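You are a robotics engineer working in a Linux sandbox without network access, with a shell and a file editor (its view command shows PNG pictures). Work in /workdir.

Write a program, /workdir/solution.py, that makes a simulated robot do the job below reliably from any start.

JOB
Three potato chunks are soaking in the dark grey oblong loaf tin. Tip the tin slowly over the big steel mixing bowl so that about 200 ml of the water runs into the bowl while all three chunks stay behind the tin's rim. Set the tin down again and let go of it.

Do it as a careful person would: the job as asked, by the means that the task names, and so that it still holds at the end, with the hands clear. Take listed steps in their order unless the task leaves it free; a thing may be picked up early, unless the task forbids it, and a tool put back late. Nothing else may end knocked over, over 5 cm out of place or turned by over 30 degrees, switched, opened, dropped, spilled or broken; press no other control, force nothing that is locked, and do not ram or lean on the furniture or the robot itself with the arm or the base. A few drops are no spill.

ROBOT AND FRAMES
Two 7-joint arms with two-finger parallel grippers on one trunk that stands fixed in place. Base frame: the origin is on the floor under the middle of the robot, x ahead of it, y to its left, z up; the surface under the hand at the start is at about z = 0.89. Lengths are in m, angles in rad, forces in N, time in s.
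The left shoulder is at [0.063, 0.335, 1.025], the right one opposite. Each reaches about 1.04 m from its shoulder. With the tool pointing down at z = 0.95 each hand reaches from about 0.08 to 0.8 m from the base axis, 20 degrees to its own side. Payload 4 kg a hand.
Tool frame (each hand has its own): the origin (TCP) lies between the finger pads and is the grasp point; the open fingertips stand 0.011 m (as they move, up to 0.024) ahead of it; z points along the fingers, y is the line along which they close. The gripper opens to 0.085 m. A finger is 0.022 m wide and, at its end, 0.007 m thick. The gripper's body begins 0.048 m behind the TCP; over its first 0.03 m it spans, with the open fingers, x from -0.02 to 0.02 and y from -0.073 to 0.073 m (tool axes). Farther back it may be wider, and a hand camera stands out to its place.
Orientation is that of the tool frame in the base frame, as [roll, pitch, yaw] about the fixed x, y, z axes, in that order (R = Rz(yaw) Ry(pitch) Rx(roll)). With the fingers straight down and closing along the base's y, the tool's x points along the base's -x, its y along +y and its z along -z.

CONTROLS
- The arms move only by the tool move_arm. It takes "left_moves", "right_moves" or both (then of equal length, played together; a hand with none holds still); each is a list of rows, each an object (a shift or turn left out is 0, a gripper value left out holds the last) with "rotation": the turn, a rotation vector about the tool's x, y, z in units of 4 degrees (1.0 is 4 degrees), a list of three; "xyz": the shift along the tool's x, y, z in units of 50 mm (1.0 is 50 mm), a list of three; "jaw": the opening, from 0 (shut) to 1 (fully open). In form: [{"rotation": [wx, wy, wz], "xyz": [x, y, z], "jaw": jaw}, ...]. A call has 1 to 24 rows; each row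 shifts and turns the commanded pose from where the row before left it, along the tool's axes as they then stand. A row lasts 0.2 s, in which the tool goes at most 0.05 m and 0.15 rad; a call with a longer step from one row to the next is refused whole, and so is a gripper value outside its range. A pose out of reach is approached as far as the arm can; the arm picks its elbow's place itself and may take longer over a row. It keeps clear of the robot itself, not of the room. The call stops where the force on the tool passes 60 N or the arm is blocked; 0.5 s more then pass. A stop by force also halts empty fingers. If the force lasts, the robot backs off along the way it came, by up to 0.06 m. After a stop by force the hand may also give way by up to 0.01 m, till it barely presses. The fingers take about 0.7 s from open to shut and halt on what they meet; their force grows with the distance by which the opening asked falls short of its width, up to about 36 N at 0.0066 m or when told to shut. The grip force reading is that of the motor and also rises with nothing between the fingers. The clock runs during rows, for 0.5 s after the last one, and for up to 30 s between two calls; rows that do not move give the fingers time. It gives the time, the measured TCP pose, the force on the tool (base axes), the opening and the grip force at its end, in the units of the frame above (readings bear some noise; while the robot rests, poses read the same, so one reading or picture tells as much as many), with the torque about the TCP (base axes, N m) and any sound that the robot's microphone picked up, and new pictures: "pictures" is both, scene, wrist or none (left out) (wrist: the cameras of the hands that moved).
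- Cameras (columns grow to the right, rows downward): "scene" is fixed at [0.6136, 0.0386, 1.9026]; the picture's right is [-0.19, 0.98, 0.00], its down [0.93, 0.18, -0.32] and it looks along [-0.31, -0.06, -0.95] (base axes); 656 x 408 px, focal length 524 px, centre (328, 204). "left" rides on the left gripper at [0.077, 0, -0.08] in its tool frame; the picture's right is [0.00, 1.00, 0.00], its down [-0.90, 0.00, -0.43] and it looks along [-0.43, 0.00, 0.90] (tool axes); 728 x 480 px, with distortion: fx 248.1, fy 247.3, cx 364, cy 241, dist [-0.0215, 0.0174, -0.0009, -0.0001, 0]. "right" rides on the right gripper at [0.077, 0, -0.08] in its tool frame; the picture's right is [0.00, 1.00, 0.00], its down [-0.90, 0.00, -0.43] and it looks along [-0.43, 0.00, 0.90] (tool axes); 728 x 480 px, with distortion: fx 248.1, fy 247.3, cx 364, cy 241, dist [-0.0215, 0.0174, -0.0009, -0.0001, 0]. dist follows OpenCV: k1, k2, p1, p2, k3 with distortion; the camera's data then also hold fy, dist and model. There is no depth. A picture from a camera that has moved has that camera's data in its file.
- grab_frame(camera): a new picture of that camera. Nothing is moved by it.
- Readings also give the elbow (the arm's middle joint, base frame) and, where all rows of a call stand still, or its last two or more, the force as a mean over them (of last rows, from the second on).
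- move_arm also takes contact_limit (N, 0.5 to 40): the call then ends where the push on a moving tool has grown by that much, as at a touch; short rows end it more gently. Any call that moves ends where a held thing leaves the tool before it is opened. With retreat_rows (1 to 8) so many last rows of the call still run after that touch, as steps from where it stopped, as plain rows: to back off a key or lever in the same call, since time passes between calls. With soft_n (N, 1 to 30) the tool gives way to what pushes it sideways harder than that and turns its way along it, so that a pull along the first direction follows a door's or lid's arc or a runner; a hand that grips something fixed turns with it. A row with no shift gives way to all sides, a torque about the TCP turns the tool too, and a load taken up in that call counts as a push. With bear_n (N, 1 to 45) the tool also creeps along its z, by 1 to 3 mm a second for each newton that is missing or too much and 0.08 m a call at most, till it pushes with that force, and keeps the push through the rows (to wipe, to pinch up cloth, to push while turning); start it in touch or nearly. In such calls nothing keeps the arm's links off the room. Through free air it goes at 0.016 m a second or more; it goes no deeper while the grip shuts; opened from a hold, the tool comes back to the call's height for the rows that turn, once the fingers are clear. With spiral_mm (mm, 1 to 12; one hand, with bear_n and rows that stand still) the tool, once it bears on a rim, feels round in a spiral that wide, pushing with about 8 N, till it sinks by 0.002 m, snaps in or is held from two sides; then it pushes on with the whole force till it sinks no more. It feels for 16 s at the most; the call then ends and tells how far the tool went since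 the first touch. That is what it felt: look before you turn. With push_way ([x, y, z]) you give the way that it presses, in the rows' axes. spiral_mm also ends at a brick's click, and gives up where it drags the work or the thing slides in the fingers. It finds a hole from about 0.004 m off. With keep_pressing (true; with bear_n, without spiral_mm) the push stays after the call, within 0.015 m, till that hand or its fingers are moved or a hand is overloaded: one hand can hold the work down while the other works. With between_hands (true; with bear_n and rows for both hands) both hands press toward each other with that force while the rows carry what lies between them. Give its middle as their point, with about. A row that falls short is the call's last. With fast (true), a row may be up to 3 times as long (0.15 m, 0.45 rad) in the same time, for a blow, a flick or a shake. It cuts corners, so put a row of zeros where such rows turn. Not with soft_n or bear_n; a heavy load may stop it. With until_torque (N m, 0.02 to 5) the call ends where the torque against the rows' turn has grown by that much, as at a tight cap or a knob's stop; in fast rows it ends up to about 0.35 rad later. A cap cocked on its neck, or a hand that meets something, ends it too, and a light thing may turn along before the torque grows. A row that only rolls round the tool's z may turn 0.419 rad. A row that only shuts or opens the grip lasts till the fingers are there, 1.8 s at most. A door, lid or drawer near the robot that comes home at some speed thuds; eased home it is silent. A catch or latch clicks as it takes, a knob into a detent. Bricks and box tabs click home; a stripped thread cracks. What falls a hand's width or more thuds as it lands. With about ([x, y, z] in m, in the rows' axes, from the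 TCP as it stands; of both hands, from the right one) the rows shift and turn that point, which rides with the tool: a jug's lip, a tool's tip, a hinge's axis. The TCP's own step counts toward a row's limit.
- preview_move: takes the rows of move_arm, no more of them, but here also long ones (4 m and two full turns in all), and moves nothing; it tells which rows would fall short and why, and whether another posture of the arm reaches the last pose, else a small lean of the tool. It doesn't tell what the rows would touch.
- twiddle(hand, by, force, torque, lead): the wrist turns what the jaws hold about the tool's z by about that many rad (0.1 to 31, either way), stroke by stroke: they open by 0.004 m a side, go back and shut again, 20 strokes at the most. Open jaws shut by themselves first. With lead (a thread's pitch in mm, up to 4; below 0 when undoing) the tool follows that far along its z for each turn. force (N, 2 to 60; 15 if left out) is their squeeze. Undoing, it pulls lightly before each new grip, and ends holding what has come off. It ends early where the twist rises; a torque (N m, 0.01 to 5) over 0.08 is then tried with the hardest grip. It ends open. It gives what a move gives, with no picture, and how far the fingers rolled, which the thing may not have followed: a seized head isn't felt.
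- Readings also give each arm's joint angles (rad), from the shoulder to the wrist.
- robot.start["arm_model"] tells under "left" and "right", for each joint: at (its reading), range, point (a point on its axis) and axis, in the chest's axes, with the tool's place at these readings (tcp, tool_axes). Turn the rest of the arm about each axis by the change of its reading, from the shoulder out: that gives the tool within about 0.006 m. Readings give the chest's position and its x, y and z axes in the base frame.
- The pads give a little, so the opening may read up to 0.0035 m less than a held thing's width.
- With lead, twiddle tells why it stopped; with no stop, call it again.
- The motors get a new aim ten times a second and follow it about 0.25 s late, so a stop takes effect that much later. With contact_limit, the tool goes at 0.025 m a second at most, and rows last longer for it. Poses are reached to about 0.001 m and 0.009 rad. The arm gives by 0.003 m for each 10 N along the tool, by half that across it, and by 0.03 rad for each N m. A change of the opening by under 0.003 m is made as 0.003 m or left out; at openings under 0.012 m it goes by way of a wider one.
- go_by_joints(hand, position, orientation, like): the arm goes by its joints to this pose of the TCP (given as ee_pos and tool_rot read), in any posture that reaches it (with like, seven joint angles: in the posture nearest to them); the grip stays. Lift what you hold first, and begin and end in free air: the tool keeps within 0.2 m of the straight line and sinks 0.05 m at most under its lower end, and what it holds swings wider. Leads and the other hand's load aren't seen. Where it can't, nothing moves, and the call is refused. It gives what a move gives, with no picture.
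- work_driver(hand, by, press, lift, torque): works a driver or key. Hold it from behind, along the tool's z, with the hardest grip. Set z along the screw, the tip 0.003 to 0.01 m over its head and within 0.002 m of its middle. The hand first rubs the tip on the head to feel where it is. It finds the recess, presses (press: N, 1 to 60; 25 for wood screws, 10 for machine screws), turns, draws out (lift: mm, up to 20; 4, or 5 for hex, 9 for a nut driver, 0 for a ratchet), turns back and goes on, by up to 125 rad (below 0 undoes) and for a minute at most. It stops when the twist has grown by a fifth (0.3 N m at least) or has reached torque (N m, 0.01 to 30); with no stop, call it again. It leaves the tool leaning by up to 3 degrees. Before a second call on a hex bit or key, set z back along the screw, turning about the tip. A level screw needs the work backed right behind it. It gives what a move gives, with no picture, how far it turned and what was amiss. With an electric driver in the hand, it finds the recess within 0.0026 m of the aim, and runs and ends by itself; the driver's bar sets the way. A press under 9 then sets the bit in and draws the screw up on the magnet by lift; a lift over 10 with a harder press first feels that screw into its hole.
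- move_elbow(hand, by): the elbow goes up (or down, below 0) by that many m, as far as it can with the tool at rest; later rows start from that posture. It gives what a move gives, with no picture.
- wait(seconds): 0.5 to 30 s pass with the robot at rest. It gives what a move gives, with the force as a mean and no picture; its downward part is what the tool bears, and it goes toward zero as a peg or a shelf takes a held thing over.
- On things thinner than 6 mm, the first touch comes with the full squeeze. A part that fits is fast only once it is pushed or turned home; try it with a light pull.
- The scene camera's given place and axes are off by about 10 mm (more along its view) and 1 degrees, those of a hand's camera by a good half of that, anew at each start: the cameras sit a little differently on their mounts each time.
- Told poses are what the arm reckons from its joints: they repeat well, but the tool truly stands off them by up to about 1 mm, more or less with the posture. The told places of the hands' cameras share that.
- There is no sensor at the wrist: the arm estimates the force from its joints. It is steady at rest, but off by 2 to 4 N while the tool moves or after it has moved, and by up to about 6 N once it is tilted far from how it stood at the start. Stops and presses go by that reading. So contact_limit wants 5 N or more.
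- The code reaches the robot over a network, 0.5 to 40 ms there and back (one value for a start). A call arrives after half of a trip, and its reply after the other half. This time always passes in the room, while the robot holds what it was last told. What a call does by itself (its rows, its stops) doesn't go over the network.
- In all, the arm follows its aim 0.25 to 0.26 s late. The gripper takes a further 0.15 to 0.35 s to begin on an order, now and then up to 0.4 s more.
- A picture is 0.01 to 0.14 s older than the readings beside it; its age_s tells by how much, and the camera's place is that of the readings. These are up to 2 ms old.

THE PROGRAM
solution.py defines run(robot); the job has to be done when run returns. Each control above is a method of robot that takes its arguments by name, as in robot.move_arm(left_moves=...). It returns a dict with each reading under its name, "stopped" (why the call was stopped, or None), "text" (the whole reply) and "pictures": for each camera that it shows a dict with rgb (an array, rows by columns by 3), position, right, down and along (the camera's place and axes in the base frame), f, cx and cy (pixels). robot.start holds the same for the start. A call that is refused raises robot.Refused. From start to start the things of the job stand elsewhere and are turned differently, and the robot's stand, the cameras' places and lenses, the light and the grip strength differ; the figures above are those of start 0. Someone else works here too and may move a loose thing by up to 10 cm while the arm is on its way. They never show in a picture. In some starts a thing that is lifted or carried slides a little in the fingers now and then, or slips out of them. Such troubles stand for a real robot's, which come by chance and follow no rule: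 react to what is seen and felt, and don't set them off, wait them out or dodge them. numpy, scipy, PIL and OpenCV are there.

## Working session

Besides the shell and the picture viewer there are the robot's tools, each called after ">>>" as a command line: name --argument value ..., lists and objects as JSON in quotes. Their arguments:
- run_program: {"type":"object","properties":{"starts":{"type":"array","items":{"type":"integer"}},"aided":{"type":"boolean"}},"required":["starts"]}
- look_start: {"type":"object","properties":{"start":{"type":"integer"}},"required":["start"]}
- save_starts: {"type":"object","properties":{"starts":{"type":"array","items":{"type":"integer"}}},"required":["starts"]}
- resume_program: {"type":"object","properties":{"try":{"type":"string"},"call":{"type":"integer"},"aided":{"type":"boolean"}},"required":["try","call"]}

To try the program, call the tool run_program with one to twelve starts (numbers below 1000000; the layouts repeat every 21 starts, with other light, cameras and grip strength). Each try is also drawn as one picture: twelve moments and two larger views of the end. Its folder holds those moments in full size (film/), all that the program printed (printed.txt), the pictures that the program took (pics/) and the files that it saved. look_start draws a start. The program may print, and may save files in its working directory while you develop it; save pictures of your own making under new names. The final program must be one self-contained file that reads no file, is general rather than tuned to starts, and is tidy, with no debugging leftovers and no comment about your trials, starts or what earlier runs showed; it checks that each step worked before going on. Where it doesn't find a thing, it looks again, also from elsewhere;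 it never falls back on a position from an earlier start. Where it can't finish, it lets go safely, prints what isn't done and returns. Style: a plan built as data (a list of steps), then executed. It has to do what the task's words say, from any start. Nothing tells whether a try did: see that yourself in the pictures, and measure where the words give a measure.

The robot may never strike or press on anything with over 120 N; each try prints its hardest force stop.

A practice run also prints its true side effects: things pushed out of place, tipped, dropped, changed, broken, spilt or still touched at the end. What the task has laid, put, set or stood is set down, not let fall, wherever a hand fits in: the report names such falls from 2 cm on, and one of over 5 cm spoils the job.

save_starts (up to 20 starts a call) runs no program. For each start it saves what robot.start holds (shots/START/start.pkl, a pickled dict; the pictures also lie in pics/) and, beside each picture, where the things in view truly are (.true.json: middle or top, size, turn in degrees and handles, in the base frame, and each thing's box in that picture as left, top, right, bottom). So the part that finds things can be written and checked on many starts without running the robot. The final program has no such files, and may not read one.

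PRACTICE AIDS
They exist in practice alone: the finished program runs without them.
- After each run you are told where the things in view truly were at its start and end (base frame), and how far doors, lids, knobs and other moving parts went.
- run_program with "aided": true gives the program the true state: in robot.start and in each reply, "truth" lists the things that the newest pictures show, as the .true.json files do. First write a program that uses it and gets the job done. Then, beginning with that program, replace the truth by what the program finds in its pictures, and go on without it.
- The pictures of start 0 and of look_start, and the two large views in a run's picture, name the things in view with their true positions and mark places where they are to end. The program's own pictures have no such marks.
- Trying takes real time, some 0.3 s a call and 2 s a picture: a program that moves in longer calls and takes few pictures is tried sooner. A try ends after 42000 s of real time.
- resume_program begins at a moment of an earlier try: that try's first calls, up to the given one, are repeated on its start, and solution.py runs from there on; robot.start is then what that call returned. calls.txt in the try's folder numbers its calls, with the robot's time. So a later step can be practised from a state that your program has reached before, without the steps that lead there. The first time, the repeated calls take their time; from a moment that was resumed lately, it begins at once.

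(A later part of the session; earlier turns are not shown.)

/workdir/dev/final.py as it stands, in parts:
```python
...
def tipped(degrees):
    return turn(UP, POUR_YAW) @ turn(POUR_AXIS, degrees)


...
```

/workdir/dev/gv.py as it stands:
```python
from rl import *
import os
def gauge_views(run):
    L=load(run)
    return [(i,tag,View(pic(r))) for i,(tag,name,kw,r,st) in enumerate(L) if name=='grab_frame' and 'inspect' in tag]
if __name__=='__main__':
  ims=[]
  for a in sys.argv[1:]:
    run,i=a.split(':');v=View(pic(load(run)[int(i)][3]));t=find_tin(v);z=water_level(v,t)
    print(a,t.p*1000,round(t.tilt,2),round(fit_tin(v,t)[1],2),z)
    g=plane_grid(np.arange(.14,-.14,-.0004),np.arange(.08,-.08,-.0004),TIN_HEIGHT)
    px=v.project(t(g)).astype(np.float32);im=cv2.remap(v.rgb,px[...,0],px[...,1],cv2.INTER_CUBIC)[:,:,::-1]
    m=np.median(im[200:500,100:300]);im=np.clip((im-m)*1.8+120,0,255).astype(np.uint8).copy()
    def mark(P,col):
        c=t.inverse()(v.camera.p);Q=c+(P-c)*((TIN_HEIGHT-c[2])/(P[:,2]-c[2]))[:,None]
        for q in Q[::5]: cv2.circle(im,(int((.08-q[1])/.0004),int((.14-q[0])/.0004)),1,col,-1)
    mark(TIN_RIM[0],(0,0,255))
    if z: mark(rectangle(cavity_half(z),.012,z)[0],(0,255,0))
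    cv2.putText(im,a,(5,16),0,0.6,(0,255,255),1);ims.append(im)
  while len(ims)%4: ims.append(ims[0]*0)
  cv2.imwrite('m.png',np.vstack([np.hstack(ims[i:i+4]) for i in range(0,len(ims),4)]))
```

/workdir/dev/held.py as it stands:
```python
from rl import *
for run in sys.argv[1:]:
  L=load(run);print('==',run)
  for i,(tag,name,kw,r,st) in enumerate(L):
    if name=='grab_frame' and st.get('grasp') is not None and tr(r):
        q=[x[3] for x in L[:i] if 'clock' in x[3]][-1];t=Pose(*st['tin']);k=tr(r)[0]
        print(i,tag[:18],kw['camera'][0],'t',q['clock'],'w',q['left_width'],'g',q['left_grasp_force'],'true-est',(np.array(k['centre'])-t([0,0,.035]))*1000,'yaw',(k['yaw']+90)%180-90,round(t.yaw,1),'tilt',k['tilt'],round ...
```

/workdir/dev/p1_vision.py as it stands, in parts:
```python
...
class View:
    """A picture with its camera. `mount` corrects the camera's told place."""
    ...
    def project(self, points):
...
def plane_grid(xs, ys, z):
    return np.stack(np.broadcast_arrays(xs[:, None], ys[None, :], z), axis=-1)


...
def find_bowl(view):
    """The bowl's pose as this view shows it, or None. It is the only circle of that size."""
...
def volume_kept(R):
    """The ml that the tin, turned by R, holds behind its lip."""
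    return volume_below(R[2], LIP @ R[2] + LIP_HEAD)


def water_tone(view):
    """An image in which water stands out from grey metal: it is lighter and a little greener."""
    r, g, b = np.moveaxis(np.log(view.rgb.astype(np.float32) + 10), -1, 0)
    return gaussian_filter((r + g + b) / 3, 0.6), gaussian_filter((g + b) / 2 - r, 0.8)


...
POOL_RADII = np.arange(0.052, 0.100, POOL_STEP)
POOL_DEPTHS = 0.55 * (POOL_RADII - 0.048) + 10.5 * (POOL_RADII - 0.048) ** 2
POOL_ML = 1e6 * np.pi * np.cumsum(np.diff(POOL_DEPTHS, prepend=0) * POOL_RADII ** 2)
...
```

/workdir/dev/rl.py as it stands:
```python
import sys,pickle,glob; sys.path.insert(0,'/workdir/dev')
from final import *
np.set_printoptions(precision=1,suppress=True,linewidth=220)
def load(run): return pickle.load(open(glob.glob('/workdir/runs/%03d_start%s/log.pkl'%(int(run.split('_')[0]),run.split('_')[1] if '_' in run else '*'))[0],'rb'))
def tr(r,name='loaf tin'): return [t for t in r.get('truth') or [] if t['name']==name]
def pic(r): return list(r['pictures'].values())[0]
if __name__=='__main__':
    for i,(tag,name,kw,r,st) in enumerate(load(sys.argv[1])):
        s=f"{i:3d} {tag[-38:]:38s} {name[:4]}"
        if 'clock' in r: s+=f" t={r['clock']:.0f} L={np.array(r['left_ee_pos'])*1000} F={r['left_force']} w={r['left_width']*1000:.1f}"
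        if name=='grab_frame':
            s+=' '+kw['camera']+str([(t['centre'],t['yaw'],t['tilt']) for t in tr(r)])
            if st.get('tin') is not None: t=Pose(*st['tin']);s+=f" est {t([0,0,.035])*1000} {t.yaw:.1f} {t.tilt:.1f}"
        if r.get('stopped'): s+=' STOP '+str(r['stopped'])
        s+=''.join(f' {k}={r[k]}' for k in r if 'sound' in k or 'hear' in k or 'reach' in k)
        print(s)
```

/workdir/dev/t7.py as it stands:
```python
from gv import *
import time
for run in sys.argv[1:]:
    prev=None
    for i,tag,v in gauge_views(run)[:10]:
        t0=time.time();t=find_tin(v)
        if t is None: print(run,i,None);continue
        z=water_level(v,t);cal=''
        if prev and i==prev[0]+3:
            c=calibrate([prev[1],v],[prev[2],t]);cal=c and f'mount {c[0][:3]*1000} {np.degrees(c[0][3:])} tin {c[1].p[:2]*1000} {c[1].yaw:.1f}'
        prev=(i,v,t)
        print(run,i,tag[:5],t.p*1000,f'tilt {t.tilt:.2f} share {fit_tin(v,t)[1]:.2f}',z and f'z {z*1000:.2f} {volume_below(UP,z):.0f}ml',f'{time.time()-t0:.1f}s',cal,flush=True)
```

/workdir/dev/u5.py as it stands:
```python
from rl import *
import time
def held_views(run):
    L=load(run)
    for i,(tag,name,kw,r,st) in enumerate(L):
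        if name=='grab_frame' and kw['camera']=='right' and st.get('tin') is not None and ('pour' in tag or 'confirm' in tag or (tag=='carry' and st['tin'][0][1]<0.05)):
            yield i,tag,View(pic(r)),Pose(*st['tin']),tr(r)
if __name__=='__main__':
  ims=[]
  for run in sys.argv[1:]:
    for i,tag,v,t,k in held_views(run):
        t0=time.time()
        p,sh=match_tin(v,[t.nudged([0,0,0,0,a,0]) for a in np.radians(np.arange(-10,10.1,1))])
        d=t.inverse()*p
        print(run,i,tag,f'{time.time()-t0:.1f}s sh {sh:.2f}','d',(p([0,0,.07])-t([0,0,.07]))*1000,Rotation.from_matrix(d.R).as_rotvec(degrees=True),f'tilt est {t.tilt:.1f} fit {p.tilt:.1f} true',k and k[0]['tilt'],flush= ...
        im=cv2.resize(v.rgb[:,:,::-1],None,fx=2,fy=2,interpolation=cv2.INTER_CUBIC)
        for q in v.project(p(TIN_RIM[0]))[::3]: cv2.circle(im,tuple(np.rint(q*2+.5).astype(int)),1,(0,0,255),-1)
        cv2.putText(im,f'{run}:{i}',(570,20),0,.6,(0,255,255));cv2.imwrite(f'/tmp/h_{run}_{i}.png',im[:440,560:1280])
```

```bash
cd /workdir/dev && python held.py 10_0 10_2 10_3 | cut -c1-150; python u5.py 10_0 10_2 10_3; python rl.py 10_3 | tail -22 | cut -c1-200; python t7.py 10_0 10_2 10_3
```

```text
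== 10_0
19 grip/track_tin l t 43.7 w 0.0065 g 34.8 true-est [0.7 0.8 0. ] yaw 0.0 0.0 tilt 0 0.0
22 lift/track_tin l t 46.2 w 0.0065 g 34.8 true-est [ 0.4 -0.3  1.5] yaw 0.0 0.1 tilt 0 0.8
25 lift/track_tin l t 52.0 w 0.0065 g 34.6 true-est [ 0.7 -0.3  0.3] yaw 0.0 0.1 tilt 0 0.3
31 _pour r t 78.8 w 0.0065 g 35.0 true-est [ 0.  -0.4  0.5] yaw 23.0 23.7 tilt 22 21.6
35 level/track_tin l t 88.4 w 0.0065 g 34.1 true-est [ 0.7 -0.1  0.2] yaw 25.0 25.1 tilt 0 0.4
39 set_down/track_tin l t 98.8 w 0.0065 g 34.1 true-est [ 0.3  0.4 -0. ] yaw 0.0 -0.2 tilt 0 0.2
43 set_down/track_tin l t 104.2 w 0.0065 g 34.0 true-est [ 0.4 -0.1 -8.6] yaw 0.0 -0.2 tilt 0 0.2
== 10_2
19 grip/track_tin l t 40.3 w 0.0064 g 24.3 true-est [0.3 1.5 0. ] yaw 0.0 0.2 tilt 0 0.0
22 lift/track_tin l t 42.7 w 0.0064 g 23.6 true-est [-0.4  0.9 -0.8] yaw 0.0 0.5 tilt 1 0.7
25 lift/track_tin l t 48.6 w 0.0064 g 23.4 true-est [ 0.4  0.4 -1. ] yaw 0.0 0.4 tilt 0 0.3
32 _pour r t 77.7 w 0.0064 g 23.3 true-est [0.6 0.9 0.2] yaw 23.0 23.7 tilt 24 24.4
36 level/track_tin l t 87.6 w 0.0064 g 23.8 true-est [-0.4  0.7 -0.7] yaw 25.0 25.0 tilt 0 0.3
40 set_down/track_tin l t 98.0 w 0.0064 g 23.9 true-est [0.2 0.7 0.7] yaw 0.0 0.3 tilt 0 0.3
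44 set_down/track_tin l t 103.4 w 0.0064 g 23.8 true-est [ 0.1  0.8 -8.3] yaw 0.0 -0.1 tilt 0 0.3
== 10_3
19 grip/track_tin l t 40.6 w 0.0064 g 31.5 true-est [-0.4  0.5  0. ] yaw -1.0 -0.1 tilt 0 0.0
22 lift/track_tin l t 43.1 w 0.0064 g 31.6 true-est [-1.6  0.3  0.2] yaw -1.0 0.0 tilt 0 0.9
25 lift/track_tin l t 49.0 w 0.0064 g 31.1 true-est [-1.2  1.  -0.5] yaw -1.0 -0.1 tilt 0 0.2
33 _pour r t 79.2 w 0.0067 g 31.0 true-est [-1.4 -0.1 -6.7] yaw 23.0 23.6 tilt 23 25.2
37 level/track_tin l t 89.6 w 0.0072 g 30.8 true-est [-6.4 -3.  -7.6] yaw 24.0 25.3 tilt 6 0.5
41 set_down/track_tin l t 100.1 w 0.0072 g 31.4 true-est [-6.3 -0.3 -6.8] yaw -2.0 -0.3 tilt 6 0.1
45 set_down/track_tin l t 105.1 w 0.0067 g 31.5 true-est [-3.7  0.2 -9.4] yaw -1.0 -0.1 tilt 1 1.2
49 give_up/set_down/t l t 114.6 w 0.0067 g 31.4 true-est [-3.7  0.4 -6.3] yaw 0.0 0.3 tilt 1 0.1
53 give_up/set_down/t l t 119.5 w 0.0067 g 31.3 true-est [-3.7 -0.3 -8.5] yaw -1.0 -0.1 tilt 0 0.3
10_0 31 _pour 0.2s sh 0.29 d [ 4.8 10.7 -4. ] [-0.5 -0.3 -0.4] tilt est 21.6 fit 21.8 true 22
10_0 52 confirm 0.3s sh 0.84 d [ 6.6  7.  -1.8] [ 0.7 -0.5 -0.4] tilt est 0.0 fit 0.9 true 0
10_2 32 _pour 0.2s sh 0.29 d [ -3.3  17.7 -18.9] [-0.5 -0.5 -0.7] tilt est 24.4 fit 24.7 true 24
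10_2 53 confirm 0.2s sh 0.86 d [ -4.    5.7 -10.9] [ 0.7 -0.3 -0.1] tilt est 0.0 fit 0.7 true 0
10_3 33 _pour 0.2s sh 0.21 d [  3.7 -25.1   2.7] [-0.7  1.1 -1.9] tilt est 25.2 fit 23.9 true 23
 32 _pour                                  wait t=79 L=[ 468.9  238.9 1089.1] F=[-1.0, -1.7, -6.4] w=6.7
 33 _pour                                  grab right[([0.508, 0.199, 1.084], -157.0, 23)] est [ 509.4  199.1 1090.7] 23.6 25.2
 34 level/tip/bring                        move t=83 L=[ 470.2  240.3 1074.8] F=[-2.2, -2.8, -8.4] w=6.7
 35 level/tip/bring                        move t=87 L=[ 466.5  237.  1096.4] F=[0.2, -2.0, -6.1] w=7.2
 36 level                                  wait t=90 L=[ 466.4  236.9 1096.2] F=[-0.2, -2.2, -6.3] w=7.2
 37 level/track_tin                        grab left[([0.501, 0.194, 1.088], -156.0, 6)] est [ 507.4  197.  1095.6] 25.3 0.5
 38 set_down/bring_to/bring                move t=94 L=[ 410.6  274.4 1096.1] F=[-0.9, -1.4, -5.9] w=7.2
 39 set_down/bring_to/bring                move t=99 L=[410.6 274.  945.7] F=[-0.2, -2.8, -5.3] w=7.2
 40 set_down/track_tin                     wait t=100 L=[410.7 274.  946. ] F=[-0.2, -2.8, -5.2] w=7.2
 41 set_down/track_tin                     grab left[([0.424, 0.22, 0.938], 178.0, 6)] est [430.3 220.3 944.8] -0.3 0.1
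 42 set_down/bring_to/bring                move t=102 L=[410.9 273.4 935.3] F=[-1.4, -3.6, -2.7] w=6.7
 43 set_down                               move t=104 L=[410.4 274.5 931.6] F=[-2.9, -1.4, -2.2] w=6.7 STOP stopped in row 8 (left hand): the force on the tool changed by as much as was asked; the com
 44 set_down/track_tin                     wait t=105 L=[410.7 273.9 932.4] F=[-2.8, -1.6, -2.5] w=6.7
 45 set_down/track_tin                     grab left[([0.427, 0.22, 0.926], 179.0, 1)] est [430.7 219.8 935.4] -0.1 1.2
 46 give_up/set_down/bring_to/bring        move t=109 L=[ 412.8  272.  1093.9] F=[-2.2, -1.8, -9.2] w=6.7
 47 give_up/set_down/bring_to/bring        move t=113 L=[410.5 274.1 946.2] F=[0.1, -1.1, -6.3] w=6.7
 48 give_up/set_down/track_tin             wait t=115 L=[410.6 274.1 946.1] F=[0.0, -1.2, -6.3] w=6.7
 49 give_up/set_down/track_tin             grab left[([0.427, 0.221, 0.939], 180.0, 1)] est [430.7 220.6 945.3] 0.3 0.1
 50 give_up/set_down/bring_to/bring        move t=116 L=[410.9 274.  934.1] F=[-1.5, -1.0, -5.6] w=6.7
 51 give_up/set_down                       move t=118 L=[411.4 274.3 930.9] F=[-3.1, -1.6, -5.0] w=6.7 STOP stopped in row 7 (left hand): the force on the tool changed by as much as was asked; the com
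 52 give_up/set_down/track_tin             wait t=120 L=[411.3 274.2 931.6] F=[-3.5, -1.8, -4.4] w=6.7
 53 give_up/set_down/track_tin             grab left[([0.427, 0.22, 0.925], 179.0, 0)] est [430.7 220.3 933.5] -0.1 0.3
10_0 6 gauge [427.9 175.4 893.5] tilt 0.82 share 0.71 z 35.82 683ml 4.0s 
10_0 9 gauge [424.2 168.5 893.6] tilt 0.65 share 0.96 z 35.70 680ml 1.9s mount [-3.8 -3.1  3.5] [0.4 0.5 0. ] tin [429.3 170.2] 0.0
10_0 48 confi [429.  174.5 893.4] tilt 0.75 share 0.70 z 28.90 532ml 3.7s 
10_0 51 confi [425.1 167.1 893.4] tilt 0.52 share 0.86 z 29.05 535ml 1.9s mount [-3.2 -3.4  3.4] [0.4 0.3 0. ] tin [430.5 168.9] 0.0
10_2 6 gauge [476.7 168.8 891.6] tilt 0.71 share 0.85 z 32.58 611ml 1.8s 
10_2 9 gauge [481.4 167.7 891.3] tilt 0.73 share 0.94 z 32.74 615ml 1.9s mount [-2.3  4.4  1.5] [ 0.6 -0.1 -0. ] tin [479.7 170.5] 0.2
10_2 49 confi [477.  169.3 891.6] tilt 0.65 share 0.84 z 24.75 444ml 1.9s 
10_2 52 confi [481.6 168.5 891.3] tilt 0.82 share 0.94 z 24.40 437ml 1.9s mount [-2.1  4.2  1.4] [ 0.6 -0.2 -0. ] tin [480.2 170.9] 0.1
10_3 6 gauge [427.  225.2 902.2] tilt 0.53 share 0.87 z 31.00 577ml 1.9s 
10_3 9 gauge [425.7 217.  902. ] tilt 0.38 share 0.99 z 30.94 576ml 1.9s mount [-4.8 -5.6 12.1] [-0.2  0.3 -0. ] tin [430.4 220.5] -0.1
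```

View /workdir/runs/010_start3/film.png

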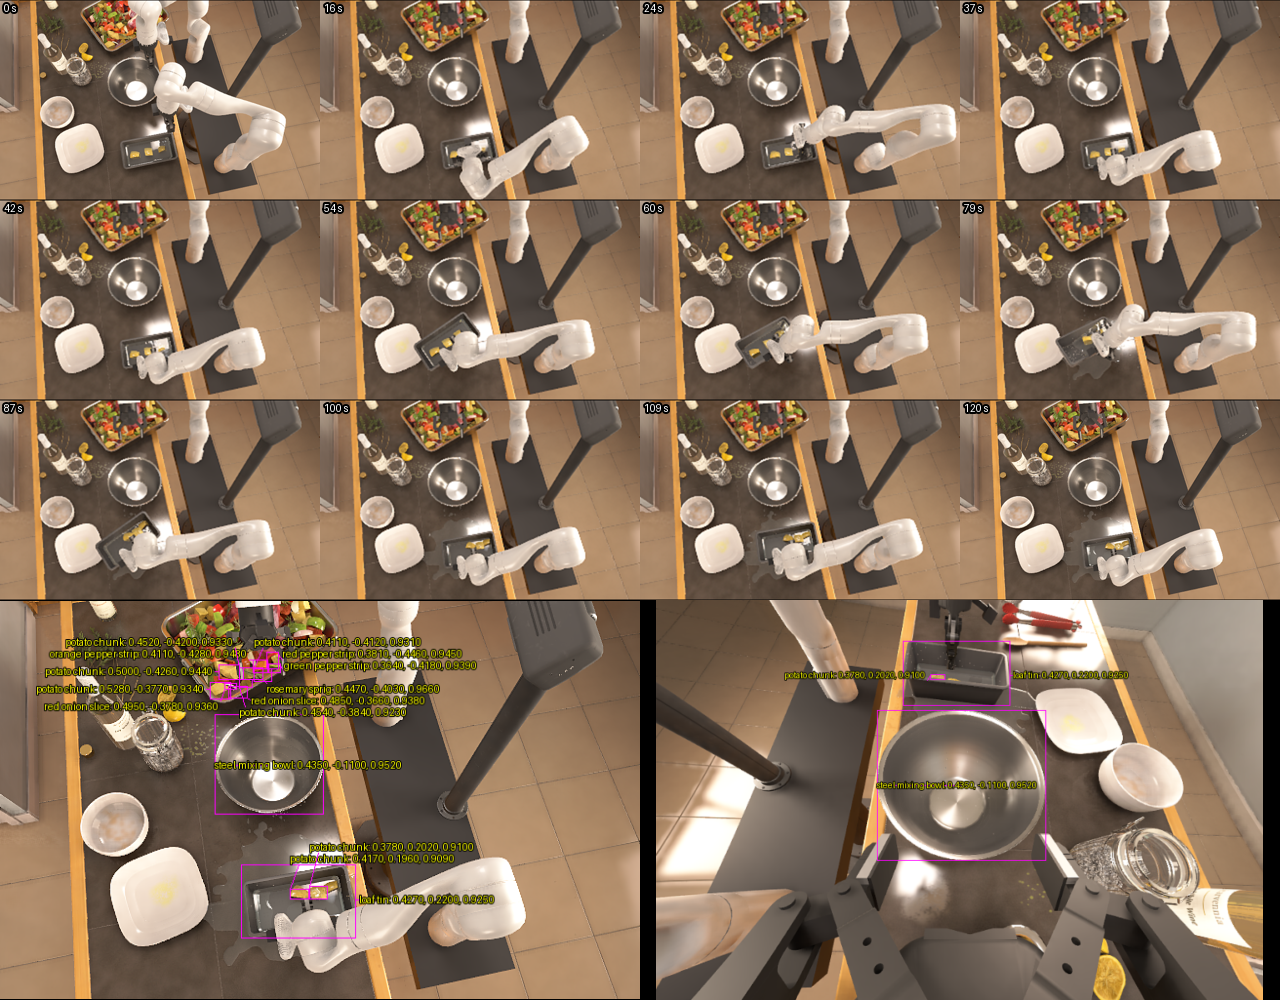

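```bash
cd /workdir/dev
python - <<'E'
from rl import *
for ml,t in ((89,52),(177,138),(184,152),(184,160),(195,169)): r=np.interp(ml,POOL_ML,POOL_RADII);print(ml,t,round(r*1000,1),round(np.interp(r,POOL_RADII,POOL_DEPTHS)*1000,1))
for d in (16,18,20,22,24,26,28,30,34,38): print(d,round(volume_kept(tipped(d))))
ims=[]
for run in ['6_0','7_1','7_3','7_5','9_4']:
    L=load(run);idx=[i for i,(tag,name,kw,r,st) in enumerate(L) if name=='grab_frame' and kw['camera']=='right']
    row=[]
    for i in (idx[0],idx[-1]):
        v=View(pic(L[i][3]));b=find_bowl(v)
        g=plane_grid(np.arange(.1,-.1,-.0007),np.arange(.1,-.1,-.0007),.015);px=v.project(b(g)).astype(np.float32)
        im=cv2.remap(v.rgb,px[...,0],px[...,1],cv2.INTER_CUBIC)[:,:,::-1];row.append(np.clip(im*1.4,0,255).astype(np.uint8))
        t=cv2.remap(water_tone(v)[1],px[...,0],px[...,1],cv2.INTER_CUBIC);row.append(cv2.cvtColor(np.clip((t-np.median(t))*900+128,0,255).astype(np.uint8),cv2.COLOR_GRAY2BGR))
    ims.append(np.vstack(row))
cv2.imwrite('m.png',np.hstack(ims))
E
```

```text
89 52 61.2 9.1
177 138 68.5 15.7
184 152 69.0 16.2
184 160 69.0 16.2
195 169 69.7 16.9
16 707
18 613
20 532
22 465
24 409
26 361
28 320
30 284
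34 224
38 176
```

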